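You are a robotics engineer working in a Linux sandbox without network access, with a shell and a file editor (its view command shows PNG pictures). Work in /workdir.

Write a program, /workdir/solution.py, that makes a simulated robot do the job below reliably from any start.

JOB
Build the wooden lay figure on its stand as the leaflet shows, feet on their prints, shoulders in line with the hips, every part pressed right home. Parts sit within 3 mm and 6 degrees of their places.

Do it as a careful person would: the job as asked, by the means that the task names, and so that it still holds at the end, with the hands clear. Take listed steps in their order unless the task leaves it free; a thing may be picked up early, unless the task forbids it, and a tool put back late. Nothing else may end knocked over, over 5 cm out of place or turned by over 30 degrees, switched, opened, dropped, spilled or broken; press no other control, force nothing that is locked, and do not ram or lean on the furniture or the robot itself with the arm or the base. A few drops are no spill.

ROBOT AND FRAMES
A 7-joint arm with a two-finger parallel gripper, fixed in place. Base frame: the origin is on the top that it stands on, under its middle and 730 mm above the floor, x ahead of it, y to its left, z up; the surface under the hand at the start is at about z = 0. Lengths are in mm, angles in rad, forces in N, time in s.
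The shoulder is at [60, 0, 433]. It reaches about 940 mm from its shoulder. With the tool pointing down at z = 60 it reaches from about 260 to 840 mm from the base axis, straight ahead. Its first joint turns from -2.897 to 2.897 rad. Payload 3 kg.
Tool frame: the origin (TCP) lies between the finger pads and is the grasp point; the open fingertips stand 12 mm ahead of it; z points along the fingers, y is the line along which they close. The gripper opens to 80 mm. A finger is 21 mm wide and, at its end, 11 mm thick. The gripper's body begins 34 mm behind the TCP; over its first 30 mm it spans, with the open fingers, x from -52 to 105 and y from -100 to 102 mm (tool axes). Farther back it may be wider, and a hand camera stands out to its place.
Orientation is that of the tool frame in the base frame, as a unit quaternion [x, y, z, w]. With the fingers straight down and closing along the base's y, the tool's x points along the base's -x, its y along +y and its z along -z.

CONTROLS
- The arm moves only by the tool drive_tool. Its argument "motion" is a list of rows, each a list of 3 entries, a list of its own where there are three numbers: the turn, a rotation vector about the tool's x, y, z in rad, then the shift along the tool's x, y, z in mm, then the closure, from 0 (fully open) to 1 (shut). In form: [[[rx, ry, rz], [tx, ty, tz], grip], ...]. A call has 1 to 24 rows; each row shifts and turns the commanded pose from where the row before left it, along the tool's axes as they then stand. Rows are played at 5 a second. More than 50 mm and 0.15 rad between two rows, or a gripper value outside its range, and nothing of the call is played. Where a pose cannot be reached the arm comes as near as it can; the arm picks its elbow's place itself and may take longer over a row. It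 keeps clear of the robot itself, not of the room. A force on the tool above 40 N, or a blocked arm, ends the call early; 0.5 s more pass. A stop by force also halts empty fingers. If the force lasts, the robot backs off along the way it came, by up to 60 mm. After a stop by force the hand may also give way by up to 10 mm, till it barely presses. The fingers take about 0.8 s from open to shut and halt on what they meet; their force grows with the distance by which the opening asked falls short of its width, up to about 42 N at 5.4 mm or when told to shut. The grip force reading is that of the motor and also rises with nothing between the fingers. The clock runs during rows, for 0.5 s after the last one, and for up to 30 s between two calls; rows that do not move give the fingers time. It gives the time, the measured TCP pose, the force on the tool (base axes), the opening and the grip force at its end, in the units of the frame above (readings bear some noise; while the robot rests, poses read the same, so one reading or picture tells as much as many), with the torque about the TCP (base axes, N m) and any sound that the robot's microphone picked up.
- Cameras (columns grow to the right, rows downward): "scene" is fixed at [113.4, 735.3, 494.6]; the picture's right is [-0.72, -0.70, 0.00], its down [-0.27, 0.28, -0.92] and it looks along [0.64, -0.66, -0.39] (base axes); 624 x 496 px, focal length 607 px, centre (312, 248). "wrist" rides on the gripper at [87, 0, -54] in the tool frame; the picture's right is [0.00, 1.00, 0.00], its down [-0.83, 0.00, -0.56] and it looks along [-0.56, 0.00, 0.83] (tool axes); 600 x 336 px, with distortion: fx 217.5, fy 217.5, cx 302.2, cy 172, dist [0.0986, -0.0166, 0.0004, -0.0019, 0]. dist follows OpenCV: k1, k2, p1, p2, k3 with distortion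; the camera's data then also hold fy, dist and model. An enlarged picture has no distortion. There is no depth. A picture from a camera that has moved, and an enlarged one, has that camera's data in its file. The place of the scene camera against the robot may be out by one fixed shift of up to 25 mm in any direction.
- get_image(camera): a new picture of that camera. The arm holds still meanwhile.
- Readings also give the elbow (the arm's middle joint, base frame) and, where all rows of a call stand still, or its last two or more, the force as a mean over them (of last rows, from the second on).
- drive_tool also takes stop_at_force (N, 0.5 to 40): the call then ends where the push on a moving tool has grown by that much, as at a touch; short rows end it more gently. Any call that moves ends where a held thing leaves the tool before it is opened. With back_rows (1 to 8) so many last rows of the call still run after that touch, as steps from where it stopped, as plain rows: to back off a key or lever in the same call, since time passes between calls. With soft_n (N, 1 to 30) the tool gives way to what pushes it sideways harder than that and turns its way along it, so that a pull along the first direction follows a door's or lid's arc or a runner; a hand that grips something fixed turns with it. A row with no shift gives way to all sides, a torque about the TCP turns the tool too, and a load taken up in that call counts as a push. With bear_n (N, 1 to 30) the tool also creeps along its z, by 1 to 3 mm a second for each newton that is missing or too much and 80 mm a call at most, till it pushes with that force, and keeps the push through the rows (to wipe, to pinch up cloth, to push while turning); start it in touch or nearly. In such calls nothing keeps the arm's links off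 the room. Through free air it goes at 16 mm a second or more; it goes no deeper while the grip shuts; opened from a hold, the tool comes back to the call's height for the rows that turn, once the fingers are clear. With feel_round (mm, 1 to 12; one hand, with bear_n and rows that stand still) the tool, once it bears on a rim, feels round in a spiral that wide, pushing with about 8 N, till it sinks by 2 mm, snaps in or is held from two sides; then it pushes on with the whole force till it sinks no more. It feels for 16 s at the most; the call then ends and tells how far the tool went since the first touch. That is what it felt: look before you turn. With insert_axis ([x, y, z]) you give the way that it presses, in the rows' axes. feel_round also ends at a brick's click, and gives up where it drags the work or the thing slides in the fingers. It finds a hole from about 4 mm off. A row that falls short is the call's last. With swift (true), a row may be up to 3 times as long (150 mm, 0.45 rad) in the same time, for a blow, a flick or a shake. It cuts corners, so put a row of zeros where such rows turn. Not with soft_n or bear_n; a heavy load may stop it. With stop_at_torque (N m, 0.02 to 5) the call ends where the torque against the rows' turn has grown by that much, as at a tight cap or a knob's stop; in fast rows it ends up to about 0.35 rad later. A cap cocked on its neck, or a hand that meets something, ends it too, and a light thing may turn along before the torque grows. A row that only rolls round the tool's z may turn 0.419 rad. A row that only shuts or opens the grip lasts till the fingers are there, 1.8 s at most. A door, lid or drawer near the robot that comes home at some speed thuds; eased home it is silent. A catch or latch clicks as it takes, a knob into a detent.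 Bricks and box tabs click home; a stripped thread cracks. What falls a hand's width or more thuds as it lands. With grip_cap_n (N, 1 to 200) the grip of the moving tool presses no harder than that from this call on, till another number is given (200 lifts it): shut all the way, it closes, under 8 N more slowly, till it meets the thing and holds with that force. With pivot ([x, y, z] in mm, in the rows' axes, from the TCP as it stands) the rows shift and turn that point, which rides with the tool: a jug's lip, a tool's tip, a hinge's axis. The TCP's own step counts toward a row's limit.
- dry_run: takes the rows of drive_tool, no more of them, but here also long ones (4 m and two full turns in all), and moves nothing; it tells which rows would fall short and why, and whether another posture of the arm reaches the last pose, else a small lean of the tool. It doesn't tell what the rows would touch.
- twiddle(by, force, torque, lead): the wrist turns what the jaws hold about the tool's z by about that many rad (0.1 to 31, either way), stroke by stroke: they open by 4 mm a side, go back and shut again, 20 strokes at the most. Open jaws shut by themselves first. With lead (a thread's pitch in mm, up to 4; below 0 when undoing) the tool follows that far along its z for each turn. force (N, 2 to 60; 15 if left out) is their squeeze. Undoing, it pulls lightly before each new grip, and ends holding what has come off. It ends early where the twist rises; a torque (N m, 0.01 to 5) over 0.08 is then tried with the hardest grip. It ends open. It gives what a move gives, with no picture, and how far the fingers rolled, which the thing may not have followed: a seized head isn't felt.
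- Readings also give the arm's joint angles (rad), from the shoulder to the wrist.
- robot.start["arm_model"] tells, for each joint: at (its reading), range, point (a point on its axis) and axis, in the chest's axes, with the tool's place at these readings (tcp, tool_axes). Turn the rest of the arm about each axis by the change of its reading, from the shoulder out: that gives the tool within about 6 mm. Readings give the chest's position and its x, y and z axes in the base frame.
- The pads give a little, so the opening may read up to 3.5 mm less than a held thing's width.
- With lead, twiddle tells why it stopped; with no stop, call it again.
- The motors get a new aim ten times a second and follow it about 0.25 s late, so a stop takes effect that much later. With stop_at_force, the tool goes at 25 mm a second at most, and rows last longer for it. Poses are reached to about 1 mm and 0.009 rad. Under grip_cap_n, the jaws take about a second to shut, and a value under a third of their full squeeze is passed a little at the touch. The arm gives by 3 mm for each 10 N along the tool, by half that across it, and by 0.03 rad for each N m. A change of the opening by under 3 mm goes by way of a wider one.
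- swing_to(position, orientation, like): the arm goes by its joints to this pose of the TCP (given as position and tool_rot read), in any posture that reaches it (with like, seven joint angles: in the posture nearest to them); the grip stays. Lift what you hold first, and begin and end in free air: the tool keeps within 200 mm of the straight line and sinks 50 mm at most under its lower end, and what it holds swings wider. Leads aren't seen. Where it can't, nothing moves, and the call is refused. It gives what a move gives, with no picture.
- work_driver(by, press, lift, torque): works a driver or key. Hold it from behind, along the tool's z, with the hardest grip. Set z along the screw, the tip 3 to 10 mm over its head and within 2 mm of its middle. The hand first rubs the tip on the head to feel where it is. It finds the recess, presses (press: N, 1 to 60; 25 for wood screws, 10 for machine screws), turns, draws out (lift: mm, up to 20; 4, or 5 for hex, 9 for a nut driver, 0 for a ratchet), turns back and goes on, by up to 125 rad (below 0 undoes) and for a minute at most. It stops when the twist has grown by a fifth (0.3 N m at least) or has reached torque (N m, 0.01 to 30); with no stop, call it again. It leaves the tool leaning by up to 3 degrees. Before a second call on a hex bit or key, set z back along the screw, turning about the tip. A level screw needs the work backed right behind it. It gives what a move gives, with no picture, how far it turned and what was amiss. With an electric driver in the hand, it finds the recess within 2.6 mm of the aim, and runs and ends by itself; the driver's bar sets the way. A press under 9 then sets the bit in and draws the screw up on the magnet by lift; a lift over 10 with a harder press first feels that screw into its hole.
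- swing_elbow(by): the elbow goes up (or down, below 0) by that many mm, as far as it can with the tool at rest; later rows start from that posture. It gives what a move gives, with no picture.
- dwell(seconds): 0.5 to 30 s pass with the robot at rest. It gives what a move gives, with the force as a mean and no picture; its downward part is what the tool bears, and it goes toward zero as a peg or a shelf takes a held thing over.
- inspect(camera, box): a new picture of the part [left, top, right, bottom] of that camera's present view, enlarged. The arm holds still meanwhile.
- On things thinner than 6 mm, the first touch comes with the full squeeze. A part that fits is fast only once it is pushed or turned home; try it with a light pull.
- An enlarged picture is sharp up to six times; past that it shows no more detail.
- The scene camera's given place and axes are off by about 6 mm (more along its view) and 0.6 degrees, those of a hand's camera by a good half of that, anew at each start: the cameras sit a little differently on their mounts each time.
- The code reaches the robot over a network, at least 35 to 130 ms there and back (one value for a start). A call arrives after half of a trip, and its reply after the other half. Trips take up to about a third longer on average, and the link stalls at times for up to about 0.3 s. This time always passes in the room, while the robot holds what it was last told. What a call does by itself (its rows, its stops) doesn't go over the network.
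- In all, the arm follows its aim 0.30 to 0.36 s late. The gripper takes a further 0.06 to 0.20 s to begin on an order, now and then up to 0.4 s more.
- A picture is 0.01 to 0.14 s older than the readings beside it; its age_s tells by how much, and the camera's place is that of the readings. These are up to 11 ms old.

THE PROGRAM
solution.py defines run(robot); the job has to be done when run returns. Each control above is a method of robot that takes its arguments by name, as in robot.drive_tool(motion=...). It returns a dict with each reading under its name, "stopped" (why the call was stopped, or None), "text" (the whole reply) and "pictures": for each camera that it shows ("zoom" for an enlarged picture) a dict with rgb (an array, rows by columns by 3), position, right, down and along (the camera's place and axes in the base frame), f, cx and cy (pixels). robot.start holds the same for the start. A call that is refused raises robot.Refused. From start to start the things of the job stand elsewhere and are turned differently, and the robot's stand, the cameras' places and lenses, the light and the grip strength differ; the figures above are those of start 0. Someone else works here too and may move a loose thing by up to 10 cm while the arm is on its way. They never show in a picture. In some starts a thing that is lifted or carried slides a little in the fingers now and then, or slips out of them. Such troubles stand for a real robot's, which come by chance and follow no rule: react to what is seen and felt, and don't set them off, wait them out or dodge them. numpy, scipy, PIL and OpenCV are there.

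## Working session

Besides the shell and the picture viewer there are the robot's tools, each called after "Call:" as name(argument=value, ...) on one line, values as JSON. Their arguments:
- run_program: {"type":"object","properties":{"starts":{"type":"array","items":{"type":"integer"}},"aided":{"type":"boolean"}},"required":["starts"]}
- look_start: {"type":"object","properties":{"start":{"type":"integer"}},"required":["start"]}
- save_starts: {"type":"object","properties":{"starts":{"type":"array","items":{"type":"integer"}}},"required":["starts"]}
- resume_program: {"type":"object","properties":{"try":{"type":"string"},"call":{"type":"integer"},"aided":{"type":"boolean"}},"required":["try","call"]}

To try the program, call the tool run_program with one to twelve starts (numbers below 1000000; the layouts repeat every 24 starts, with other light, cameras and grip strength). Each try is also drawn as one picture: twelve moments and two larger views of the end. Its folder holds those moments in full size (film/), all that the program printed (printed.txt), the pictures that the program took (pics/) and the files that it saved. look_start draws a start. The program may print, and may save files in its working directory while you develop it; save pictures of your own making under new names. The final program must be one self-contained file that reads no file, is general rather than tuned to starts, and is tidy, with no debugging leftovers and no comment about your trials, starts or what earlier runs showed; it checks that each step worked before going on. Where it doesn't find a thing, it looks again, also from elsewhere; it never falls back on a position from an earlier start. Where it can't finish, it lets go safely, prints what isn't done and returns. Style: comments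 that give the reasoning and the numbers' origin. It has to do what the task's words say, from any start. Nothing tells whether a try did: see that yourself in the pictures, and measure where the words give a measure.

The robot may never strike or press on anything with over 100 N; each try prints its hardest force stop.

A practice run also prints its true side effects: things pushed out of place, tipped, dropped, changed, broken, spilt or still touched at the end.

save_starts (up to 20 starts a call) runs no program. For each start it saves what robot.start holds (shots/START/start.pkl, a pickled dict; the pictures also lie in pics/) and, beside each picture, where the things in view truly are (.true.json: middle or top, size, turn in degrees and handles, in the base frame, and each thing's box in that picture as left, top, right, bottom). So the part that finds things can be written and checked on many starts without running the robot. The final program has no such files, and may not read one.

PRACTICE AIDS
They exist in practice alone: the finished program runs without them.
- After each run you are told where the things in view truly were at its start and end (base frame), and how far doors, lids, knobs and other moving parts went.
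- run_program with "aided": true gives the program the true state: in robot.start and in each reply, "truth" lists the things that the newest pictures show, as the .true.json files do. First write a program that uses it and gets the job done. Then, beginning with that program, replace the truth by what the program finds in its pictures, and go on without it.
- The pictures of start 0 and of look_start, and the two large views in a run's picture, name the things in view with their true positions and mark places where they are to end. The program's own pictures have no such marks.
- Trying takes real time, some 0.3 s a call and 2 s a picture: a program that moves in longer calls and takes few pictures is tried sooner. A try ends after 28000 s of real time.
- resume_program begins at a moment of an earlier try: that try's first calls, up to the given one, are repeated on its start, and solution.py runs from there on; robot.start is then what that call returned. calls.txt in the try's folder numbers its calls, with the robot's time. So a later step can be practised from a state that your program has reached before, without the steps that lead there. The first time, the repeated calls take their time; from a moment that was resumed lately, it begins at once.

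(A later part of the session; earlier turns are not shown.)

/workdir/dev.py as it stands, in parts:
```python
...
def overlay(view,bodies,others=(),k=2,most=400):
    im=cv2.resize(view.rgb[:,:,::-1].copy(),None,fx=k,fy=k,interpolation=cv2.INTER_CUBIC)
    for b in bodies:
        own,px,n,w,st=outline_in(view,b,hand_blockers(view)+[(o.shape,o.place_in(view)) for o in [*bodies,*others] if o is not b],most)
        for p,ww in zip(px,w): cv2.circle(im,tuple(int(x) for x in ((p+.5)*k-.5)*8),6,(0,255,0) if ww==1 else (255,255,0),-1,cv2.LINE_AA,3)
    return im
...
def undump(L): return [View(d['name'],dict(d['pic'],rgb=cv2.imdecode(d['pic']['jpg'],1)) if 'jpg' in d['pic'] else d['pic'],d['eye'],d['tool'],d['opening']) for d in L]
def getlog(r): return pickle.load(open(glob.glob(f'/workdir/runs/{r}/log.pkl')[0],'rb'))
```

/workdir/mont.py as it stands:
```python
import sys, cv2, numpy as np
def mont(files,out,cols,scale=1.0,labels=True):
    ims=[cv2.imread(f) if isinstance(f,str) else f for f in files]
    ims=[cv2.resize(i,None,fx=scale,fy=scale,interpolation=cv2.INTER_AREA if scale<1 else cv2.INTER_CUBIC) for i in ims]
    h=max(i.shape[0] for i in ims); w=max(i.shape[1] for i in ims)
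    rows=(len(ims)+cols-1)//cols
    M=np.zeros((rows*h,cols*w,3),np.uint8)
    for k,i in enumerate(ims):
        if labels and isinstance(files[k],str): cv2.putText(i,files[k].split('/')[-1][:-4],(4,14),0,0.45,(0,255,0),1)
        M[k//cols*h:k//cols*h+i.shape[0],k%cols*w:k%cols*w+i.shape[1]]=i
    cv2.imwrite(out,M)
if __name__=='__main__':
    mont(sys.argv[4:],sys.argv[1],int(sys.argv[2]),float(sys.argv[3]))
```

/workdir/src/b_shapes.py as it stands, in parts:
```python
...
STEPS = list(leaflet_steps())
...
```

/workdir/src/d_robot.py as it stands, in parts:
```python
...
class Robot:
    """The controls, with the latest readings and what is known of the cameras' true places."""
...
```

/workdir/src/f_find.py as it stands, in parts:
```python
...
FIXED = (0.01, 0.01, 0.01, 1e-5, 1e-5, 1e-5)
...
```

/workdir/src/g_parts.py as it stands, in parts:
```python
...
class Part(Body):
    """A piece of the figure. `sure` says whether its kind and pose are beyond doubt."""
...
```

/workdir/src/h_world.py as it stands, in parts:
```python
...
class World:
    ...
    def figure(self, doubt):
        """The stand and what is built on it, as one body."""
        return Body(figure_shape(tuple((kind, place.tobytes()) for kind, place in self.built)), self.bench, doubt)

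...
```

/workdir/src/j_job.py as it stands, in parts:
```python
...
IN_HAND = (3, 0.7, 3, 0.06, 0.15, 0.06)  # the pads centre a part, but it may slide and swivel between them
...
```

Call:
run_program(starts=[0,9,19,21], aided=true)

```text
start 0: the program ran to its end; ended at 233 s after 113 calls; force stops 0; side effects: none; picture: runs/014_start0/film.png
truly, at the start (base frame, mm): wooden pelvis middle [754.0, 234.0, 27.0], turned 65.0 degrees; wooden arm middle [402.0, 15.0, 73.0], turned -180.0 degrees; wooden arm middle [478.0, 15.0, 73.0], turned 0.0 degrees; wooden foot middle [758.0, -22.0, 23.0], turned 158.0 degrees; wooden shin middle [678.0, 221.0, 41.0], turned -148.0 degrees; wooden thigh middle [784.0, 130.0, 45.0], turned 125.0 degrees; wooden foot middle [735.0, 92.0, 23.0], turned 71.0 degrees; wooden shin middle [573.0, 302.0, 33.0], turned -60.0 degrees; wooden thigh middle [641.0, 268.0, 45.0], turned 131.0 degrees; waist ball middle [439.0, 60.0, 22.0], turned -40.0 degrees; wooden chest middle [501.0, 203.0, 35.0], turned -27.0 degrees; neck piece middle [392.0, 72.0, 21.0], turned -83.0 degrees; egg-shaped head middle [872.0, 150.0, 25.0], turned 70.0 degrees; figure stand middle [630.0, 100.0, 23.0], turned 180.0 degrees; lay figure work mat middle [630.0, 110.0, 59.0], turned -180.0 degrees; lay figure leaflet middle [559.0, -201.0, 133.0], turned 178.0 degrees
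truly, at the end (base frame, mm): wooden pelvis middle [754.0, 234.0, 27.0], turned 65.0 degrees; wooden arm middle [402.0, 15.0, 73.0], turned 180.0 degrees; wooden arm middle [478.0, 15.0, 73.0], turned 0.0 degrees; wooden foot middle [644.0, 110.0, 43.0], turned -179.0 degrees; wooden shin middle [678.0, 221.0, 41.0], turned -148.0 degrees; wooden thigh middle [784.0, 130.0, 45.0], turned 125.0 degrees; wooden foot middle [615.0, 110.0, 43.0], turned -179.0 degrees; wooden shin middle [573.0, 302.0, 33.0], turned -60.0 degrees; wooden thigh middle [641.0, 268.0, 45.0], turned 131.0 degrees; waist ball middle [439.0, 60.0, 22.0], turned -40.0 degrees; wooden chest middle [501.0, 203.0, 35.0], turned -27.0 degrees; neck piece middle [392.0, 72.0, 21.0], turned -83.0 degrees; egg-shaped head middle [872.0, 150.0, 25.0], turned 70.0 degrees; figure stand middle [630.0, 100.0, 23.0], turned -180.0 degrees; lay figure work mat middle [630.0, 110.0, 59.0], turned 180.0 degrees; lay figure leaflet middle [559.0, -201.0, 133.0], turned 178.0 degrees

start 9: the program ran to its end; ended at 439 s after 224 calls; force stops 0; side effects: none; picture: runs/014_start9/film.png
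truly, at the start (base frame, mm): wooden pelvis middle [650.0, 396.0, 23.0], turned 16.0 degrees; wooden arm middle [252.0, 115.0, 73.0], turned -180.0 degrees; wooden arm middle [328.0, 115.0, 73.0], turned 0.0 degrees; wooden foot middle [740.0, 298.0, 23.0], turned 166.0 degrees; wooden shin middle [460.0, 347.0, 41.0], turned -12.0 degrees; wooden thigh middle [783.0, 240.0, 45.0], turned -179.0 degrees; wooden foot middle [595.0, 334.0, 23.0], turned 79.0 degrees; wooden shin middle [285.0, 238.0, 41.0], turned 34.0 degrees; wooden thigh middle [523.0, 366.0, 45.0], turned -71.0 degrees; waist ball middle [436.0, 296.0, 22.0], turned -130.0 degrees; wooden chest middle [634.0, 149.0, 35.0], turned 58.0 degrees; neck piece middle [483.0, 395.0, 7.0], turned -1.0 degrees; egg-shaped head middle [761.0, 185.0, 25.0], turned 19.0 degrees; lay figure leaflet middle [429.0, -109.0, 133.0], turned -170.0 degrees; figure stand middle [480.0, 200.0, 23.0], turned 180.0 degrees; lay figure work mat middle [480.0, 210.0, 59.0], turned -180.0 degrees
truly, at the end (base frame, mm): wooden pelvis middle [650.0, 396.0, 23.0], turned 16.0 degrees; wooden arm middle [328.0, 115.0, 73.0], turned 0.0 degrees; wooden foot middle [494.0, 210.0, 43.0], turned -179.0 degrees; wooden shin middle [460.0, 347.0, 41.0], turned -12.0 degrees; wooden thigh middle [783.0, 240.0, 45.0], turned -179.0 degrees; wooden foot middle [595.0, 334.0, 23.0], turned 79.0 degrees; wooden shin middle [285.0, 238.0, 41.0], turned 34.0 degrees; wooden thigh middle [523.0, 366.0, 45.0], turned -71.0 degrees; waist ball middle [436.0, 296.0, 22.0], turned -130.0 degrees; wooden chest middle [634.0, 149.0, 35.0], turned 58.0 degrees; neck piece middle [483.0, 395.0, 7.0], turned -1.0 degrees; egg-shaped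 head middle [761.0, 185.0, 25.0], turned 19.0 degrees; figure stand middle [480.0, 200.0, 23.0], turned -180.0 degrees; lay figure work mat middle [480.0, 210.0, 59.0], turned 180.0 degrees

start 19: the program ran to its end; ended at 897 s after 714 calls; force stops 0; side effects: fig pelvis is still touched; picture: runs/014_start19/film.png
truly, at the start (base frame, mm): wooden pelvis middle [680.0, -8.0, 27.0], turned -69.0 degrees; wooden arm middle [402.0, 15.0, 73.0], turned -180.0 degrees; wooden arm middle [478.0, 15.0, 73.0], turned 0.0 degrees; wooden foot middle [824.0, 297.0, 19.0], turned -158.0 degrees; wooden shin middle [777.0, 267.0, 41.0], turned -143.0 degrees; wooden thigh middle [819.0, 75.0, 45.0], turned 143.0 degrees; wooden foot middle [580.0, 199.0, 23.0], turned 38.0 degrees; wooden shin middle [579.0, 249.0, 41.0], turned -26.0 degrees; wooden thigh middle [890.0, 72.0, 45.0], turned 49.0 degrees; waist ball middle [280.0, 228.0, 14.0], turned -91.0 degrees; wooden chest middle [739.0, 193.0, 35.0], turned 163.0 degrees; neck piece middle [378.0, 243.0, 21.0], turned 105.0 degrees; egg-shaped head middle [515.0, -38.0, 25.0], turned 65.0 degrees; lay figure leaflet middle [615.0, -197.0, 133.0], turned 175.0 degrees; figure stand middle [630.0, 100.0, 23.0], turned 180.0 degrees; lay figure work mat middle [630.0, 110.0, 59.0], turned -180.0 degrees
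truly, at the end (base frame, mm): wooden pelvis middle [630.0, 99.0, 202.0], turned 179.0 degrees; wooden arm middle [397.0, 15.0, 73.0], turned 180.0 degrees; wooden arm middle [473.0, 14.0, 73.0], turned 0.0 degrees; wooden foot middle [640.0, 107.0, 43.0], turned 180.0 degrees; wooden shin middle [611.0, 98.0, 81.0], turned 34.0 degrees; wooden thigh middle [640.0, 97.0, 141.0], turned -22.0 degrees; wooden foot middle [611.0, 107.0, 43.0], turned 179.0 degrees; wooden shin middle [640.0, 97.0, 81.0], turned 67.0 degrees; wooden thigh middle [611.0, 98.0, 141.0], turned -132.0 degrees; waist ball middle [280.0, 228.0, 14.0], turned -91.0 degrees; wooden chest middle [735.0, 190.0, 35.0], turned 163.0 degrees; neck piece middle [375.0, 243.0, 21.0], turned 105.0 degrees; egg-shaped head middle [510.0, -39.0, 25.0], turned 65.0 degrees; figure stand middle [625.0, 97.0, 23.0], turned 179.0 degrees; lay figure work mat middle [626.0, 108.0, 59.0], turned 180.0 degrees; lay figure leaflet middle [615.0, -197.0, 133.0], turned 175.0 degrees

start 21: the program ran to its end; ended at 928 s after 596 calls; force stops 0; side effects: fig pelvis is still touched; picture: runs/014_start21/film.png
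truly, at the start (base frame, mm): wooden pelvis middle [531.0, -432.0, 27.0], turned 140.0 degrees; wooden arm middle [260.0, -238.0, 73.0], turned 135.0 degrees; wooden arm middle [313.0, -292.0, 73.0], turned -45.0 degrees; wooden foot middle [520.0, -246.0, 23.0], turned 59.0 degrees; wooden shin middle [603.0, -362.0, 41.0], turned -154.0 degrees; wooden thigh middle [605.0, -305.0, 45.0], turned 146.0 degrees; wooden foot middle [584.0, -603.0, 23.0], turned 171.0 degrees; wooden shin middle [355.0, -414.0, 41.0], turned 66.0 degrees; wooden thigh middle [317.0, -362.0, 45.0], turned -65.0 degrees; waist ball middle [407.0, -266.0, 22.0], turned -49.0 degrees; wooden chest middle [658.0, -441.0, 35.0], turned 104.0 degrees; neck piece middle [328.0, -254.0, 21.0], turned -79.0 degrees; egg-shaped head middle [591.0, -249.0, 25.0], turned -126.0 degrees; figure stand middle [481.0, -339.0, 23.0], turned 135.0 degrees; lay figure work mat middle [488.0, -332.0, 59.0], turned 135.0 degrees; lay figure leaflet middle [214.0, -509.0, 133.0], turned 141.0 degrees
truly, at the end (base frame, mm): wooden pelvis middle [482.0, -340.0, 191.0], turned 136.0 degrees; wooden arm middle [260.0, -238.0, 73.0], turned 135.0 degrees; wooden arm middle [314.0, -292.0, 73.0], turned -45.0 degrees; wooden foot middle [477.0, -322.0, 43.0], turned 135.0 degrees; wooden shin middle [470.0, -329.0, 81.0], turned 70.0 degrees; wooden thigh middle [470.0, -329.0, 141.0], turned -140.0 degrees; wooden foot middle [497.0, -343.0, 43.0], turned 137.0 degrees; wooden shin middle [491.0, -350.0, 81.0], turned 67.0 degrees; wooden thigh middle [491.0, -350.0, 141.0], turned 166.0 degrees; waist ball middle [407.0, -266.0, 22.0], turned -49.0 degrees; wooden chest middle [658.0, -441.0, 35.0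], turned 104.0 degrees; neck piece middle [328.0, -254.0, 21.0], turned -79.0 degrees; egg-shaped head middle [591.0, -249.0, 25.0], turned -126.0 degrees; figure stand middle [480.0, -339.0, 23.0], turned 135.0 degrees; lay figure work mat middle [488.0, -332.0, 59.0], turned 135.0 degrees; lay figure leaflet middle [214.0, -509.0, 133.0], turned 141.0 degrees
```

```bash
cd /workdir; for s in 0 9; do echo == $s; grep -v '^$' runs/014_start$s/printed.txt | cut -c1-260; done; echo; grep -v '^$' runs/014_start21/printed.txt | cut -c1-220 | head -110
```

```text
== 0
#15 t26 bench [630.05 100.    28.54][-0.  0.  0.]
#21 t37 leaflet True
#47 t107 survey 50s 13 of 13 strays 0 chest[501 203] pelvis[754 234] thigh[784 130] thigh[641 268] head[871 150] shin[678 221] shin[574 302] foot[735  92] foot[758 -21] neck[392  72] arm[478  15] arm[402  16] waist?[439  60]
#49 t107 scene True [-22.3  -0.2  10. ]
#49 t107 FETCH foot [758. -21.  24.] cost 0.5 w15 c0,5 t10>12 skew 0 to [644. 100.  29.]
#54 t143   refit 0.76 [-0.3  0.2  0.1]
#60 t155   lifted w 13.1
#62 t155   measure 0.69 slide [-0.9 -0.5  2.1] [ 0.3  4.  -1.5] w 13.1 
#62 t155   mount cost 0.3 tilt 8
#65 t159   measure 0.70 slide [-0.5 -0.5  2. ] [-0.2  4.5 -1.7] w 13.1 
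#68 t163   measure 0.72 slide [-0.8 -0.6  2. ] [ 0.2  3.1 -0.5] w 13.1 bench [-0.5 -0.2 -0.2]
#75 t170   measure 0.68 slide [-1.1 -0.6  2.2] [ 0.2  3.5 -0.6] w 13.1 bench [-0.4 -0.3 -0.7]
#76 t175     . drive_tool stopped stopped in row 15: the force on the tool changed by as much as was asked; the commanded pose now lies on the row's line, as far along as the tool got F [0.1, -0.6, 0.2] w 12.9 ['heard: snap']
#78 t180   HOME foot
#79 t180   TRUE foot[13.9 10.  14.5] y1.0 t0.0
#79 t180 FETCH foot [735.  92.  25.] cost 0.7 w15 c0,7 t12>12 skew 0 to [616. 100.  29.]
#83 t192   refit 0.74 [-0.2 -1.3 -0.7]
#87 t202   lifted w 13.4
#89 t202   measure 0.70 slide [-0.9 -0.3  1.7] [ 3.   0.8 -1.3] w 13.4 
#89 t202   mount cost 0.5 tilt 13
#92 t206   measure 0.60 slide [-1.6 -0.3  2.4] [ 3.1  1.6 -0.9] w 13.4 
#95 t211   measure 0.74 slide [-1.3 -0.4  1.9] [ 3.6  1.2 -1. ] w 13.4 bench [-0.1  0.5 -0.6]
#102 t217   measure 0.74 slide [-1.3 -0.4  1.9] [ 3.8  0.7 -0.8] w 13.4 bench [-0.1  0.5 -0.7]
#109 t223   measure 0.73 slide [-1.2 -0.4  1.9] [ 3.8  0.8 -1. ] w 13.4 bench [ 0.   0.6 -0.8]
#110 t227     . drive_tool stopped stopped in row 15: the force on the tool changed by as much as was asked; the commanded pose now lies on the row's line, as far along as the tool got F [0.4, -0.3, 0.3] w 13.4 ['heard: snap']
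#112 t233   HOME foot
#113 t233   TRUE foot[13.9 10.  14.5] y1.0 t0.0 | foot[-15.1  10.   14.5] y1.0 t0.0
solution.py:1848: RuntimeWarning: invalid value encountered in arccos
  def tl(m): return np.degrees(np.arccos(-m[2,2]))
Traceback (most recent call last):
  File "solution.py", line 1880, in run
    try: _run(Spy())
         ~~~~^^^^^^^
  File "solution.py", line 1808, in run
    builder.advance()
    ~~~~~~~~~~~~~~~^^
  File "solution.py", line 1877, in advance
    try: adv(b)
         ~~~^^^
  File "solution.py", line 1657, in advance
    self.fetch(self.clear_ahead() or self.choose())
    ~~~~~~~~~~^^^^^^^^^^^^^^^^^^^^^^^^^^^^^^^^^^^^^
  File "solution.py", line 1843, in g
    if before: before(self,*a,**k)
               ~~~~~~^^^^^^^^^^^^^
  File "solution.py", line 1858, in bf
    P('FETCH',m.part.kind,np.round(m.part.middle()),'cost %.1f w%.0f c%d,%d t%d>%d skew %.0f to'%(m.cost,m.width,m.contact[0],m.contact[2],tl(m.take.tool),tl(m.leave.tool),np.degrees(norm(rotvec(inv(m.first)@m.final)))),np.round(m.leave.place[:3,3])); dump('fe
                                                    ~~~~~~~~~~~~~~~~~~~~~~~~~~~~~~~~~~~~~~~~~~~~^~~~~~~~~~~~~~~~~~~~~~~~~~~~~~~~~~~~~~~~~~~~~~~~~~~~~~~~~~~~~~~~~~~~~~~~~~~~~~~~~~~~~~~~~~~~~~~~~~~~~~~~~~~~~~~~~~~~~~~~~~~
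ValueError: cannot convert float NaN to integer
#113 t233 END built 2 cpu 78
== 9
#14 t21 bench [480.21 199.96  28.23][0.1 0.  0. ]
#20 t35 leaflet True
#52 t108 survey 59s 13 of 13 strays 1 chest[634 149] pelvis[651 396] thigh[523 366] thigh[782 240] shin[460 347] shin[285 238] head[761 185] foot[741 299] neck_[484 395] arm[329 115] arm[252 115] waist?[436 296] foot[596 334]
#54 t108 scene True [-15.8 -21.5  -0.4]
#54 t108 FETCH foot [741. 299.  24.] cost 0.7 w15 c0,5 t11>12 skew 0 to [495. 200.  28.]
#59 t144   refit 0.75 [ 0.2 -1.  -0.5]
#63 t153   lifted w 14.7
#65 t153   measure 0.66 slide [-0.9 -0.6  0.9] [ 0.7 -1.1 -0.3] w 14.7 
#65 t153   mount cost 0.2 tilt 11
#68 t156   measure 0.69 slide [-0.7 -0.6  0.8] [ 0.5 -0.9 -0.4] w 14.7 
#71 t160   measure 0.74 slide [-1.1 -0.6  0.9] [ 0.6 -0.5 -1. ] w 14.7 bench [ 0.3  0.1 -0.4]
#78 t166   measure 0.73 slide [-1.1 -0.6  0.9] [ 0.6 -0.7 -0.7] w 14.7 bench [ 0.4  0.2 -0.3]
#79 t170     . drive_tool stopped stopped in row 15: the force on the tool changed by as much as was asked; the commanded pose now lies on the row's line, as far along as the tool got F [-0.2, -0.6, 1.1] w 14.7 ['heard: snap']
#81 t175   HOME foot
#82 t175   TRUE foot[13.8 10.  14.8] y0.9 t0.0
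#82 t175 FETCH foot [596. 334.  23.] cost 0.6 w15 c0,7 t11>12 skew 0 to [466. 200.  28.]
#86 t187   refit 0.82 [ 0.6 -0.1  0.1]
#87 t188     . drive_tool stopped stopped in row 3: the force on the tool changed by as much as was asked; the commanded pose now lies on the row's line, as far along as the tool got F [-0.6, 0.1, 2.2] w 30.7 []
#87 t188 TROUBLE
Setback: a move was stopped (stopped in row 3: the force on the tool changed by as much as was asked; the commanded pose now lies on the row's line, as far along as the tool got).
#109 t219 survey 9s 12 of 12 strays 2 chest[634 149] pelvis[651 396] thigh[523 366] thigh[783 240] shin[460 347] shin[285 238] head[761 185] neck_[484 394] foot[596 334] arm[328 115] arm[252 115] waist[436 295]
#109 t219 FETCH foot [596. 334.  23.] cost 0.6 w15 c0,7 t11>12 skew 0 to [466. 200.  28.]
#113 t236   refit 0.82 [ 0.2  0.3 -0. ]
#114 t238     . drive_tool stopped stopped in row 3: the force on the tool changed by as much as was asked; the commanded pose now lies on the row's line, as far along as the tool got F [0.4, 0.2, 0.3] w 30.7 []
#114 t238 TROUBLE
Setback: a move was stopped (stopped in row 3: the force on the tool changed by as much as was asked; the commanded pose now lies on the row's line, as far along as the tool got).
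#135 t269 survey 5s 12 of 12 strays 0 chest[634 149] pelvis[651 396] thigh[523 366] thigh[783 240] shin[460 347] shin[285 238] head[761 185] neck_[484 394] foot[596 334] waist[436 296] arm[329 115] arm[252 115]
#135 t269 FETCH foot [596. 334.  23.] cost 0.7 w15 c0,7 t12>12 skew 0 to [466. 200.  28.]
#139 t283   refit 0.82 [ 0.6  0.  -0.1]
#140 t284     . drive_tool stopped stopped in row 3: the force on the tool changed by as much as was asked; the commanded pose now lies on the row's line, as far along as the tool got F [0.8, -0.6, 0.9] w 30.7 []
#140 t284 TROUBLE
Setback: a move was stopped (stopped in row 3: the force on the tool changed by as much as was asked; the commanded pose now lies on the row's line, as far along as the tool got).
#167 t318 survey 11s 12 of 12 strays 0 chest[634 149] pelvis[650 396] thigh[523 366] thigh[783 240] shin[460 347] shin[285 237] head[761 185] foot[595 334] waist[436 296] arm[328 114] arm[252 113] neck_[484 395]
#167 t318 FETCH foot [595. 334.  22.] cost 0.7 w15 c0,7 t14>12 skew 0 to [466. 200.  28.]
#171 t333   refit 0.81 [1.6 0.3 0.2]
#172 t335     . drive_tool stopped stopped in row 3: the force on the tool changed by as much as was asked; the commanded pose now lies on the row's line, as far along as the tool got F [0.7, -0.2, 0.7] w 30.7 []
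#172 t335 TROUBLE
Setback: a move was stopped (stopped in row 3: the force on the tool changed by as much as was asked; the commanded pose now lies on the row's line, as far along as the tool got).
#193 t363 survey 8s 12 of 12 strays 0 chest[634 149] pelvis[650 396] thigh[523 366] thigh[783 240] shin[460 347] shin[285 238] head[761 185] foot[596 334] waist[436 296] neck_[484 395] arm[328 115] arm[252 115]
#193 t363 FETCH foot [596. 334.  23.] cost 0.7 w15 c0,7 t12>12 skew 0 to [466. 200.  28.]
#197 t380   refit 0.82 [ 0.4 -0.5 -0.1]
#198 t382     . drive_tool stopped stopped in row 3: the force on the tool changed by as much as was asked; the commanded pose now lies on the row's line, as far along as the tool got F [1.0, -0.2, -0.5] w 30.7 []
#198 t382 TROUBLE
Setback: a move was stopped (stopped in row 3: the force on the tool changed by as much as was asked; the commanded pose now lies on the row's line, as far along as the tool got).
#219 t416 survey 10s 12 of 12 strays 0 chest[634 149] pelvis[651 395] thigh[523 366] thigh[783 241] shin[460 347] shin[285 237] head[761 186] foot[596 334] waist[436 296] neck_[484 394] arm[329 115] arm[252 114]
#219 t416 FETCH foot [596. 334.  23.] cost 0.7 w15 c0,7 t13>12 skew 0 to [466. 200.  28.]
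#223 t438   refit 0.81 [ 0.8 -0.1 -0. ]
#224 t439     . drive_tool stopped stopped in row 3: the force on the tool changed by as much as was asked; the commanded pose now lies on the row's line, as far along as the tool got F [0.0, 0.0, -0.2] w 30.7 []
#224 t439 TROUBLE
Setback: a move was stopped (stopped in row 3: the force on the tool changed by as much as was asked; the commanded pose now lies on the row's line, as far along as the tool got).
#224 t439 END built 1 cpu 144

#18 t25 bench [ 480.95 -339.1    28.63][-44.9   0.    0. ]
#26 t42 leaflet True
#49 t78 survey 40s 13 of 13 strays 0 arm[ 314 -292] arm[ 260 -238] chest[ 658 -441] pelvis[ 531 -432] thigh[ 605 -306] thigh[ 317 -362] head[ 591 -249] shin[ 603 -362] shin[ 356 -415] foot[ 584 -603] waist[ 407 -267] foo
#51 t78 scene False [0. 0. 0.]
#51 t78 FETCH foot [ 584. -603.   24.] cost 0.9 w15 c-3,5 t23>23 skew 0 to [ 491. -349.   29.]
#57 t136   refit 0.70 [ 0.  -0.6 -0.2]
#62 t147   lifted w 14.4
#63 t147   measure 0.72 slide [-0.   0.2 -0.2] [ 0.4 -1.6 -2.2] w 14.4 
#63 t147   mount cost 0.3 tilt 26
#65 t150   measure 0.67 slide [-0.4  0.2 -0. ] [ 0.2 -1.3 -1.7] w 14.4 
#67 t154   measure 0.71 slide [-0.6  0.2 -0. ] [ 0.4 -1.7 -2.5] w 14.4 bench [ 0.3  0.2 -1.2]
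#73 t160   measure 0.70 slide [-0.6  0.2 -0. ] [ 0.6 -1.7 -3.4] w 14.4 bench [-0.   0.2 -0.9]
#74 t164     . drive_tool stopped stopped in row 15: the force on the tool changed by as much as was asked; the commanded pose now lies on the row's line, as far along as the tool got F [0.8, -0.6, 1.2] w 14.4 ['heard: s
#76 t170   HOME foot
#77 t170   TRUE foot[13.4  9.3 14.4] y1.9 t0.0
#77 t170 FETCH foot [ 520. -246.   24.] cost 0.8 w15 c0,7 t11>12 skew 0 to [ 471. -329.   29.]
#82 t183   refit 0.72 [-0.8  0.1 -0.6]
#87 t194   lifted w 13.3
#88 t194   measure 0.60 slide [-0.8  0.3  0.5] [-0.6 -0.6 -0.2] w 13.3 
#88 t194   mount cost 0.3 tilt 11
#90 t198   measure 0.67 slide [-0.8  0.3  0.6] [-0.3 -0.5  0.5] w 13.3 
#92 t202   measure 0.73 slide [-0.9  0.3  0.5] [-0.1 -1.4  1. ] w 13.3 bench [-0.4  0.4 -0.7]
#98 t208   measure 0.73 slide [-0.8  0.2  0.4] [-0.1 -1.6  0.8] w 13.3 bench [-0.7  0.5 -0.6]
#99 t212     . drive_tool stopped None F [-2.2, 1.9, 6.2] w 13.3 ['heard: snap']
#101 t217   HOME foot
#102 t217   TRUE foot[-14.9   9.3  14.4] y0.9 t0.0 | foot[13.4  9.3 14.4] y1.9 t0.0
#102 t217 FETCH shin [ 356. -415.   42.] cost 0.0 w18 c0,2 t0>0 skew 0 to [ 491. -349.   49.]
#107 t226   refit 0.85 [-0.7  0.3 -0.3]
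#115 t240   lifted w 16.3
#116 t240   measure 0.82 slide [-0.1  0.1  0.9] [-0.6  0.9 -0.5] w 16.3 
#116 t240   mount cost 0.0 tilt 1
#118 t242   measure 0.77 slide [-0.2  0.1  1. ] [-0.7  1.1 -0.6] w 16.3 
#120 t244   measure 0.79 slide [-0.2  0.2  1. ] [-0.7  1.3 -1.1] w 16.3 bench [-0.3  0.1 -0.8]
#126 t250   measure 0.79 slide [-0.1  0.2  0.9] [-0.7  1.  -1.4] w 16.3 bench [-0.3  0.1 -1. ]
#132 t256   measure 0.79 slide [-0.1  0.1  1. ] [-0.6  1.1 -1.5] w 16.3 bench [-0.2  0.2 -0.9]
#138 t266     . drive_tool stopped None F [2.7, 0.8, 4.4] w 16.2 ['heard: snap']
#140 t271   HOME shin
#141 t271   TRUE foot[-14.9   9.3  14.4] y0.9 t0.0 | foot[13.4  9.3 14.4] y1.9 t0.0 | shin[14.1  0.1 52.4] y-68.1 t0.0
#141 t271 FETCH shin [ 603. -362.   42.] cost 0.1 w18 c0,2 t0>0 skew 0 to [ 471. -329.   49.]
#146 t279   refit 0.85 [ 0.4 -0.7  0. ]
#153 t292   lifted w 16.3
#154 t292   measure 0.78 slide [-0.5  0.1  1. ] [-0.8  0.5 -0.2] w 16.3 
#154 t292   mount cost 0.1 tilt 1
#157 t298   measure 0.79 slide [-1.5  0.2  1.5] [-1.   1.1 -0.4] w 16.3 
#159 t301   measure 0.64 slide [-2.   0.2  1.9] [-1.   2.3 -0.5] w 16.3 bench [-0.5  0.  -0.7]
#165 t308   measure 0.70 slide [-2.   0.2  1.8] [-0.9  1.5 -0.2] w 16.3 bench [-0.1  0.  -0.8]
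#166 t312     . drive_tool stopped stopped in row 15: the force on the tool changed by as much as was asked; the commanded pose now lies on the row's line, as far along as the tool got F [0.5, 1.1, 0.9] w 16.3 ['heard: s
#168 t316   HOME shin
#169 t316   TRUE foot[-14.9   9.3  14.4] y0.9 t0.0 | shin[-14.9  -0.6  52.4] y-65.1 t0.0 | foot[14.1  8.6 14.4] y1.9 t0.0 | shin[14.1 -1.3 52.4] y-68.1 t0.0
#169 t316 ahead cpu 15 None
#169 t316 FETCH thigh [ 317. -362.   46.] cost 0.0 w23 c0,2 t0>0 skew 0 to [ 471. -329.  105.]
#175 t340   refit 0.74 [ 0.3  0.6 -0.1]
#176 t342     . drive_tool stopped stopped in row 4: the force on the tool changed by as much as was asked; the commanded pose now lies on the row's line, as far along as the tool got F [-0.4, 0.4, -0.2] w 38.4 []
#176 t342 TROUBLE
Setback: a move was stopped (stopped in row 4: the force on the tool changed by as much as was asked; the commanded pose now lies on the row's line, as far along as the tool got).
#198 t380 survey 7s 9 of 9 strays 0 chest[ 658 -441] pelvis[ 531 -432] thigh[ 605 -305] thigh[ 317 -362] head[ 591 -249] waist[ 407 -266] neck[ 328 -255] arm[ 314 -292] arm[ 260 -238]
#200 t380 scene False [0. 0. 0.]
#200 t380 FETCH thigh [ 317. -362.   45.] cost 0.0 w23 c0,2 t0>0 skew 0 to [ 471. -329.  105.]
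#204 t393   refit 0.73 [0.2 0.1 0.2]
#206 t396     . drive_tool stopped None F [-0.6, -2.7, 1.4] w 38.4 []
#209 t404   lifted w 21.3
#210 t404   measure 0.73 slide [-0.7  0.2 -0.2] [-0.3 -0.5  0.1] w 21.3 
#210 t404   mount cost 0.0 tilt 1
#212 t410   measure 0.70 slide [ 0.4  0.1 -0.7] [-0.3 -0.8 -0.3] w 21.3 
#214 t412   measure 0.72 slide [ 0.5  0.2 -0.8] [-0.3 -1.  -0.5] w 21.3 bench [-1.  -0.  -0.3]
#220 t419   measure 0.71 slide [ 0.4  0.2 -0.7] [-0.3 -1.1 -0.8] w 21.3 bench [-0.9 -0.3 -0.4]
#221 t422     . drive_tool stopped stopped in row 15: the force on the tool changed by as much as was asked; the commanded pose now lies on the row's line, as far along as the tool got F [-0.8, -0.2, 1.0] w 21.3 ['heard:
#223 t426   HOME thigh
#224 t426   TRUE foot[-14.9   9.3  14.4] y0.9 t0.0 | shin[-14.9  -0.6  52.4] y-65.1 t0.0 | foot[14.1  8.6 14.4] y1.9 t0.0 | shin[14.1 -1.3 52.4] y-68.1 t0.0 | thigh[ 14.1  -1.3 112.4] y30.9 t0.0
#224 t426 FETCH thigh [ 605. -305.   46.] cost 0.0 w23 c0,2 t0>0 skew 0 to [ 471. -329.  105.]
#230 t435   refit 0.73 [-0.4 -0.5  0.3]
#235 t446   lifted w 21.4
#236 t446   measure 0.67 slide [-1.3  0.2  1.1] [0.5 0.9 0.1] w 21.4 
#236 t446   mount cost 0.0 tilt 1
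#239 t451   measure 0.66 slide [ 2.5  0.2 -1.5] [ 1.8  1.4 -0.5] w 21.4 
#241 t455   measure 0.72 slide [ 3.9  0.2 -1.9] [ 2.4  3.5 -0.6] w 21.4 bench [-0.7 -0.4 -0.2]
#247 t462   measure 0.74 slide [ 2.5  0.3 -1.3] [ 1.8  3.  -0.6] w 21.4 bench [-1.1 -0.3 -0.2]
#253 t468   measure 0.69 slide [ 1.5  0.4 -0.9] [ 1.5  2.2 -0.4] w 21.4 bench [-1.  -0.6 -0.2]
#259 t478     . drive_tool stopped None F [-2.9, -0.4, 7.0] w 21.4 ['heard: snap']
#261 t482   HOME thigh
#262 t482   TRUE foot[-14.9   9.3  14.4] y-0.1 t0.0 | shin[-14.9  -0.6  52.4] y-65.1 t0.0 | thigh[-14.9  -0.6 112.4] y83.9 t0.0 | foot[13.4  9.3 14.4] y1.9 t0.0 | shin[14.1  0.1 52.4] y-68.1 t0.0 | thigh[ 14.1   0.1 112.
#262 t482 FETCH pelvis [ 531. -432.   28.] cost 0.8 w33 c0,5 t12>12 skew 0 to [ 481. -339.  169.]
#268 t493   refit 0.84 [ 0.4 -0.6 -0.4]
#273 t504   lifted w 30.3
#274 t504   measure 0.68 slide [-1.1  0.2  0.1] [-0.5 -0.1  0.7] w 30.3 
#274 t504   mount cost 0.0 tilt 12
#277 t508   measure 0.70 slide [-1.2  0.1  0.2] [ 0.2 -0.5  1. ] w 30.3 
#279 t510   measure 0.73 slide [-1.3  0.   0.2] [ 0.3 -0.6  1.2] w 30.3 bench [-0.5 -0.3  0. ]
#285 t516   measure 0.74 slide [-1.2  0.   0.2] [ 0.1 -0.4  1.2] w 30.3 bench [-0.7 -0.4 -0.1]
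#286 t520     . drive_tool stopped None F [0.3, 0.3, 6.4] w 30.3 []
#289 t523   measure 0.72 slide [-1.3  0.   0.2] [ 0.1 -0.6  1.2] w 30.3 bench [-0.6 -0.3 -0.1]
#295 t528   measure 0.72 slide [-1.2  0.   0.2] [ 0.3 -0.5  1.2] w 30.3 bench [-0.7 -0.3 -0. ]
#301 t534   measure 0.72 slide [-1.3  0.   0.2] [ 0.2 -0.6  1.2] w 30.3 bench [-0.5 -0.4  0. ]
#303 t539     . drive_tool stopped None F [0.4, 0.1, 5.8] w 30.3 []
#306 t543   measure 0.73 slide [-1.2  0.   0.2] [ 0.2 -0.5  1.2] w 30.3 bench [-0.5 -0.5  0. ]
#309 t545   measure 0.74 slide [-1.2  0.   0.2] [ 0.2 -0.5  1.2] w 30.3 bench [-0.7 -0.3  0. ]
#310 t549     . drive_tool stopped None F [0.0, 0.8, 3.1] w 30.3 []
#313 t552   measure 0.73 slide [-1.2  0.1  0.2] [ 0.1 -0.4  1.1] w 30.3 bench [-0.4 -0.4 -0. ]
#319 t558   measure 0.72 slide [-1.3  0.   0.2] [ 0.2 -0.5  1.2] w 30.3 bench [-0.5 -0.4 -0.2]
#325 t564   measure 0.74 slide [-1.3  0.   0.2] [ 0.1 -0.5  1.2] w 30.3 bench [-0.7 -0.2  0.1]
#329 t572     . drive_tool stopped None F [0.8, 0.1, 4.3] w 30.3 []
#330 t573 TROUBLE
Setback: the pelvis didn't go home.
#332 t575   measure 0.71 slide [-1.3  0.   0.2] [ 0.5 -0.6  1.4] w 30.3 
#332 t575   mount cost 0.2 tilt 11
#334 t581   measure 0.66 slide [-1.2  0.2  0.3] [-0.2 -0.5  0.7] w 30.3 
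#336 t583   measure 0.59 slide [-1.8  0.2  0.6] [-0.2 -0.6  0.4] w 30.3 bench [-0.5  0.2 -0.4]
#342 t590   measure 0.61 slide [-1.4  0.3  0.4] [-0.4 -0.2 -0.3] w 30.3 bench [-0.7 -0.  -0.3]
#348 t596   measure 0.60 slide [-0.9  0.3  0. ] [-0.7  0.4 -0.5] w 30.3 bench [-0.4 -0.1 -0.3]
#357 t610   measure 0.64 slide [-1.6  0.2  0.5] [-0.2 -0.7  0.6] w 30.3 bench [-0.5  0.1 -0.3]
```

```bash
cd /workdir && sed -n 80,92p runs/014_start9/calls.txt | cut -c1-600; grep -v '^$' runs/014_start19/printed.txt | cut -c1-200 | grep -v "measure" | head -90; ls runs/014_start9 runs/014_start9/pics | head -20
```

```text
80 171.8 s drive_tool
81 175.4 s drive_tool
82 175.5 s inspect
83 182.6 s swing_to
84 182.6 s inspect
85 186.6 s drive_tool
86 186.7 s inspect
87 188.0 s drive_tool
88 190.5 s drive_tool
89 194.5 s swing_to
90 194.6 s inspect
91 195.8 s swing_to
92 195.8 s inspect
#14 t21 bench [630.03  99.99  28.89][0. 0. 0.]
#20 t32 leaflet True
#52 t107 survey 54s 13 of 13 strays 0 chest[739 193] pelvis[680  -8] thigh[889  72] thigh[819  75] shin[777 267] head[515 -37] shin[579 249] waist[281 228] neck[378 243] arm[479  15] arm[402  15] foot
#54 t107 scene True [-17.3  -6.5  -0.2]
#54 t107 choose cpu 16
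#54 t107 FETCH foot [824. 297.  19.] cost 2.9 w15 c3,8 t22>23 skew 0 to [644. 100.  29.]
#60 t152   refit 0.60 [-0.1 -0.2 -0.3]
#66 t165   lifted w 12.5
#68 t165   mount cost 0.1 tilt 20
#89 t189     . drive_tool stopped None F [-2.5, -0.2, 4.2] w 12.4 ['heard: snap']
#91 t195   HOME foot
#92 t195   TRUE foot[14.   9.  14.1] y-0.0 t0.0
#92 t195 FETCH foot [580. 199.  24.] cost 0.8 w15 c0,8 t11>12 skew 0 to [616. 100.  29.]
#96 t203   refit 0.75 [-0.2 -0.4 -0.3]
#102 t215   lifted w 12.6
#104 t215   mount cost 0.1 tilt 11
#118 t234     . drive_tool stopped None F [-1.3, 2.4, 6.5] w 12.6 ['heard: snap']
#120 t239   HOME foot
#121 t239   TRUE foot[14.   9.  14.1] y-0.0 t0.0 | foot[-15.    9.   14.1] y-0.0 t0.0
#121 t239 FETCH shin [777. 267.  41.] cost 0.1 w18 c0,2 t11>12 skew 0 to [616. 100.  49.]
#126 t247   refit 0.80 [0.6 0.3 0.1]
#131 t258   lifted w 16.1
#133 t258   mount cost 0.0 tilt 12
#154 t282     . drive_tool stopped stopped in row 15: the force on the tool changed by as much as was asked; the commanded pose now lies on the row's line, as far along as the tool got F [-0.6, -0.8, 
#156 t286   HOME shin
#157 t286   TRUE foot[14.   9.  14.1] y-0.0 t0.0 | shin[-15.   -1.   52.1] y-145.0 t0.0 | foot[-15.    9.   14.1] y-0.0 t0.0
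#157 t286 FETCH shin [579. 249.  41.] cost 0.1 w18 c0,2 t0>0 skew 0 to [644. 100.  49.]
#162 t294   refit 0.84 [-0.1  0.4 -0. ]
#166 t304   lifted w 16.6
#168 t304   mount cost 0.1 tilt 1
#190 t327     . drive_tool stopped None F [-3.0, -0.5, 6.8] w 16.6 ['heard: snap']
#192 t332   HOME shin
#193 t332   TRUE foot[14.   9.  14.1] y-0.0 t0.0 | shin[-15.   -1.   52.1] y-145.0 t0.0 | foot[-15.    9.   14.1] y-0.0 t0.0 | shin[14.  -1.  52.1] y-112.0 t0.0
#193 t332 ahead cpu 19 None
#193 t332 FETCH thigh [889.  72.  46.] cost 0.6 w23 c0,2 t35>34 skew 0 to [616. 100. 105.]
#198 t360   refit 0.71 [ 1.7 -0.2 -1. ]
#202 t370   lifted w 20.6
#204 t370   mount cost 0.2 tilt 32
#216 t386     . drive_tool stopped None F [-1.2, -1.3, 5.6] w 20.6 ['heard: snap']
#218 t390   HOME thigh
#219 t390   TRUE foot[14.   9.  14.1] y-0.0 t0.0 | shin[-15.    0.   52.1] y-145.0 t0.0 | foot[-15.    9.   14.1] y-0.0 t0.0 | shin[14.  -1.  52.1] y-112.0 t0.0 | thigh[-15.    0.  112.1] y48.0 t0.0
#219 t390 FETCH thigh [819.  75.  46.] cost 0.1 w23 c0,2 t11>12 skew 0 to [644. 100. 105.]
#223 t396   refit 0.73 [1.3 0.3 0.5]
#228 t407   lifted w 21.1
#230 t407   mount cost 0.0 tilt 13
#240 t422     . drive_tool stopped None F [-1.2, -1.6, 6.9] w 21.1 ['heard: snap']
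#242 t426   HOME thigh
#243 t426   TRUE foot[14.   9.  14.1] y-0.0 t0.0 | shin[-15.    0.   52.1] y-145.0 t0.0 | thigh[ 14.    0.  112.1] y159.0 t0.0 | foot[-15.    9.   14.1] y-0.0 t0.0 | shin[14.   0.  52.1] y-112.0 t0.0 
#243 t426 FETCH pelvis [680.  -8.  28.] cost 0.7 w33 c0,5 t2>0 skew 0 to [630. 100. 169.]
#250 t439   refit 0.84 [ 0.6 -1.1 -0.5]
#252 t443     . drive_tool stopped None F [-1.3, 4.3, 3.4] w 30.6 []
#254 t448   lifted w 30.6
#256 t448   mount cost 0.0 tilt 2
#267 t459     . drive_tool stopped stopped in row 9: the force on the tool changed by as much as was asked; the commanded pose now lies on the row's line, as far along as the tool got F [0.1, -1.2, 1.
#279 t470     . drive_tool stopped stopped in row 9: the force on the tool changed by as much as was asked; the commanded pose now lies on the row's line, as far along as the tool got F [-0.1, -0.8, 1
#291 t481     . drive_tool stopped stopped in row 8: the force on the tool changed by as much as was asked; the commanded pose now lies on the row's line, as far along as the tool got F [0.1, 0.2, 0.8
#299 t488     . drive_tool stopped stopped in row 11: the force on the tool changed by as much as was asked; the commanded pose now lies on the row's line, as far along as the tool got F [-0.6, -0.1, 
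#300 t490 TROUBLE
Setback: the pelvis didn't go home.
#303 t491   mount cost 0.0 tilt 2
#320 t510     . drive_tool stopped stopped in row 10: the force on the tool changed by as much as was asked; the commanded pose now lies on the row's line, as far along as the tool got F [0.0, -0.7, 1
#332 t521     . drive_tool stopped stopped in row 11: the force on the tool changed by as much as was asked; the commanded pose now lies on the row's line, as far along as the tool got F [-0.1, -0.1, 
#356 t544     . drive_tool stopped stopped in row 10: the force on the tool changed by as much as was asked; the commanded pose now lies on the row's line, as far along as the tool got F [-0.7, -0.3, 
#380 t566     . drive_tool stopped stopped in row 10: the force on the tool changed by as much as was asked; the commanded pose now lies on the row's line, as far along as the tool got F [-0.2, 0.1, 0
#381 t568 TROUBLE
Setback: the pelvis didn't go home.
#384 t569   mount cost 2.6 tilt 3
#403 t590     . drive_tool stopped stopped in row 10: the force on the tool changed by as much as was asked; the commanded pose now lies on the row's line, as far along as the tool got F [-0.6, 0.6, 1
#424 t610     . drive_tool stopped stopped in row 9: the force on the tool changed by as much as was asked; the commanded pose now lies on the row's line, as far along as the tool got F [-0.5, -0.8, 2
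#448 t633     . drive_tool stopped stopped in row 10: the force on the tool changed by as much as was asked; the commanded pose now lies on the row's line, as far along as the tool got F [-0.3, -0.6, 
#465 t648     . drive_tool stopped stopped in row 10: the force on the tool changed by as much as was asked; the commanded pose now lies on the row's line, as far along as the tool got F [-0.4, -0.7, 
#466 t650 TROUBLE
Setback: the pelvis didn't go home.
#469 t652   mount cost 2.6 tilt 3
#495 t681     . drive_tool stopped stopped in row 11: the force on the tool changed by as much as was asked; the commanded pose now lies on the row's line, as far along as the tool got F [0.1, 0.4, -0
#519 t706     . drive_tool stopped stopped in row 10: the force on the tool changed by as much as was asked; the commanded pose now lies on the row's line, as far along as the tool got F [-0.3, -0.2, 
#538 t725     . drive_tool stopped stopped in row 10: the force on the tool changed by as much as was asked; the commanded pose now lies on the row's line, as far along as the tool got F [0.3, 0.5, -0
#557 t742     . drive_tool stopped stopped in row 9: the force on the tool changed by as much as was asked; the commanded pose now lies on the row's line, as far along as the tool got F [-0.6, -0.1, 0
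#558 t744 TROUBLE
Setback: the pelvis didn't go home.
#561 t745   mount cost 5.1 tilt 5
#583 t769     . drive_tool stopped stopped in row 10: the force on the tool changed by as much as was asked; the commanded pose now lies on the row's line, as far along as the tool got F [0.2, 0.1, 1.
#605 t789     . drive_tool stopped stopped in row 9: the force on the tool changed by as much as was asked; the commanded pose now lies on the row's line, as far along as the tool got F [-0.2, -0.2, 1
#622 t805     . drive_tool stopped stopped in row 9: the force on the tool changed by as much as was asked; the commanded pose now lies on the row's line, as far along as the tool got F [-1.0, 0.3, 1.
#646 t828     . drive_tool stopped stopped in row 10: the force on the tool changed by as much as was asked; the commanded pose now lies on the row's line, as far along as the tool got F [0.5, -0.9, 1
#647 t829 TROUBLE
Setback: the pelvis didn't go home.
#650 t830   mount cost 5.1 tilt 4
#664 t848     . drive_tool stopped stopped in row 11: the force on the tool changed by as much as was asked; the commanded pose now lies on the row's line, as far along as the tool got F [0.3, 0.7, 1.
#686 t869     . drive_tool stopped stopped in row 9: the force on the tool changed by as much as was asked; the commanded pose now lies on the row's line, as far along as the tool got F [0.3, -0.3, 0.
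runs/014_start9:
calls.txt
film
film.png
log.pkl
pics
printed.txt
solution.py

runs/014_start9/pics:
000_scene.json
000_scene.png
000_wrist.json
000_wrist.png
001_zoom.json
001_zoom.png
002_zoom.json
002_zoom.png
004_zoom.json
004_zoom.png
```

```bash
cd /workdir && grep -v '^$' runs/014_start19/printed.txt | cut -c1-150 | awk '/FETCH pelvis/{f=1} f' | head -24; cat > t/ev.py <<'E'
from dev import *
class C: pass
def events(r): return getlog(r)['ev']
def world_of(r,st,D=None):
    D=D or getlog(r); c=C(); c.start=D['start']; w=World(Robot(c)); R=w.robot
    R.tool,R.q,R.opening,R.mount,R.scene_eye=st['tool'],st['q'],st['opening'],st['mount'],st['scene_eye']
    w.bench,w.leaflet,w.table,w.strays,w.shunned=st['bench'],st['leaflet'],st['table'],st['strays'],st['shunned']
    w.built=[(k,next(h for kk,hs in STEPS for h in hs if kk==k and np.allclose(h,p))) for k,p in st['built']]
    w.loose=[]
    for k,p,s in st['loose']: w.loose.append(Part(k,p)); w.loose[-1].sure=s
    if st['held']: w.held=Part(*st['held'],IN_HAND,np.array([0,0,2.5]))
    return w
def at(r,call,tag=None):
    D=getlog(r); e=next(e for e in D['ev'] if e[0]!='truth' and e[1]>=call and (tag is None or e[0]==tag)); return world_of(r,e[2],D),undump(e[3])
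if __name__=='__main__':
    r=sys.argv[1]; ims=[]
    for c in sys.argv[2:]:
        w,V=at(r,int(c)); B=[w.figure(FIXED)]+([w.held] if w.held else [])+w.loose
        ims+=[overlay(v,B,k=720/v.size[0]) for v in V[-3:]]
    mont(ims,'v/a.jpg',2,1)
E
./py t/ev.py 014_start19 262 266
```

```text
#243 t426 FETCH pelvis [680.  -8.  28.] cost 0.7 w33 c0,5 t2>0 skew 0 to [630. 100. 169.]
#250 t439   refit 0.84 [ 0.6 -1.1 -0.5]
#252 t443     . drive_tool stopped None F [-1.3, 4.3, 3.4] w 30.6 []
#254 t448   lifted w 30.6
#256 t448   measure 0.67 slide [ 0.5 -0.2  1. ] [-1.   1.9  1.5] w 30.6 
#256 t448   mount cost 0.0 tilt 2
#260 t452   measure 0.71 slide [ 0.7 -0.2  0.8] [-0.9  1.9  1.8] w 30.6 
#263 t455   measure 0.72 slide [ 0.4 -0.2  1. ] [-0.8  0.6  2. ] w 30.6 bench [ 0.3 -0.  -0. ]
#266 t456   measure 0.71 slide [ 0.4 -0.2  0.9] [-0.8  0.6  1.8] w 30.6 bench [ 0.3  0.  -0.2]
#267 t459     . drive_tool stopped stopped in row 9: the force on the tool changed by as much as was asked; the commanded pose now lies on the row's l
#271 t462   measure 0.71 slide [ 0.4 -0.2  1. ] [-0.8  0.4  1.8] w 30.6 bench [ 0.1  0.3 -0.2]
#278 t467   measure 0.71 slide [ 0.5 -0.2  0.9] [-0.8  0.4  1.6] w 30.6 bench [ 0.3  0.  -0.3]
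#279 t470     . drive_tool stopped stopped in row 9: the force on the tool changed by as much as was asked; the commanded pose now lies on the row's l
#283 t473   measure 0.73 slide [ 0.5 -0.2  0.9] [-0.7  0.3  1.8] w 30.6 bench [ 0.6 -0.2 -0.4]
#290 t478   measure 0.70 slide [ 0.4 -0.2  0.9] [-0.8  0.4  1.5] w 30.6 bench [ 0.4 -0.5 -0.1]
#291 t481     . drive_tool stopped stopped in row 8: the force on the tool changed by as much as was asked; the commanded pose now lies on the row's l
#295 t484   measure 0.72 slide [ 0.4 -0.2  0.9] [-0.8  0.4  1.7] w 30.6 bench [ 0.1  0.  -0.1]
#298 t485   measure 0.71 slide [ 0.4 -0.2  0.9] [-0.7  0.3  1.6] w 30.6 bench [ 0.5 -0.4 -0.3]
#299 t488     . drive_tool stopped stopped in row 11: the force on the tool changed by as much as was asked; the commanded pose now lies on the row's 
#300 t490 TROUBLE
Setback: the pelvis didn't go home.
#303 t491   measure 0.70 slide [ 0.7 -0.2  0.8] [-1.   1.4  1.3] w 30.6 
#303 t491   mount cost 0.0 tilt 2
#306 t497   measure 0.70 slide [0.5 0.  1. ] [-1.9  2.1 -0.1] w 30.6 
```

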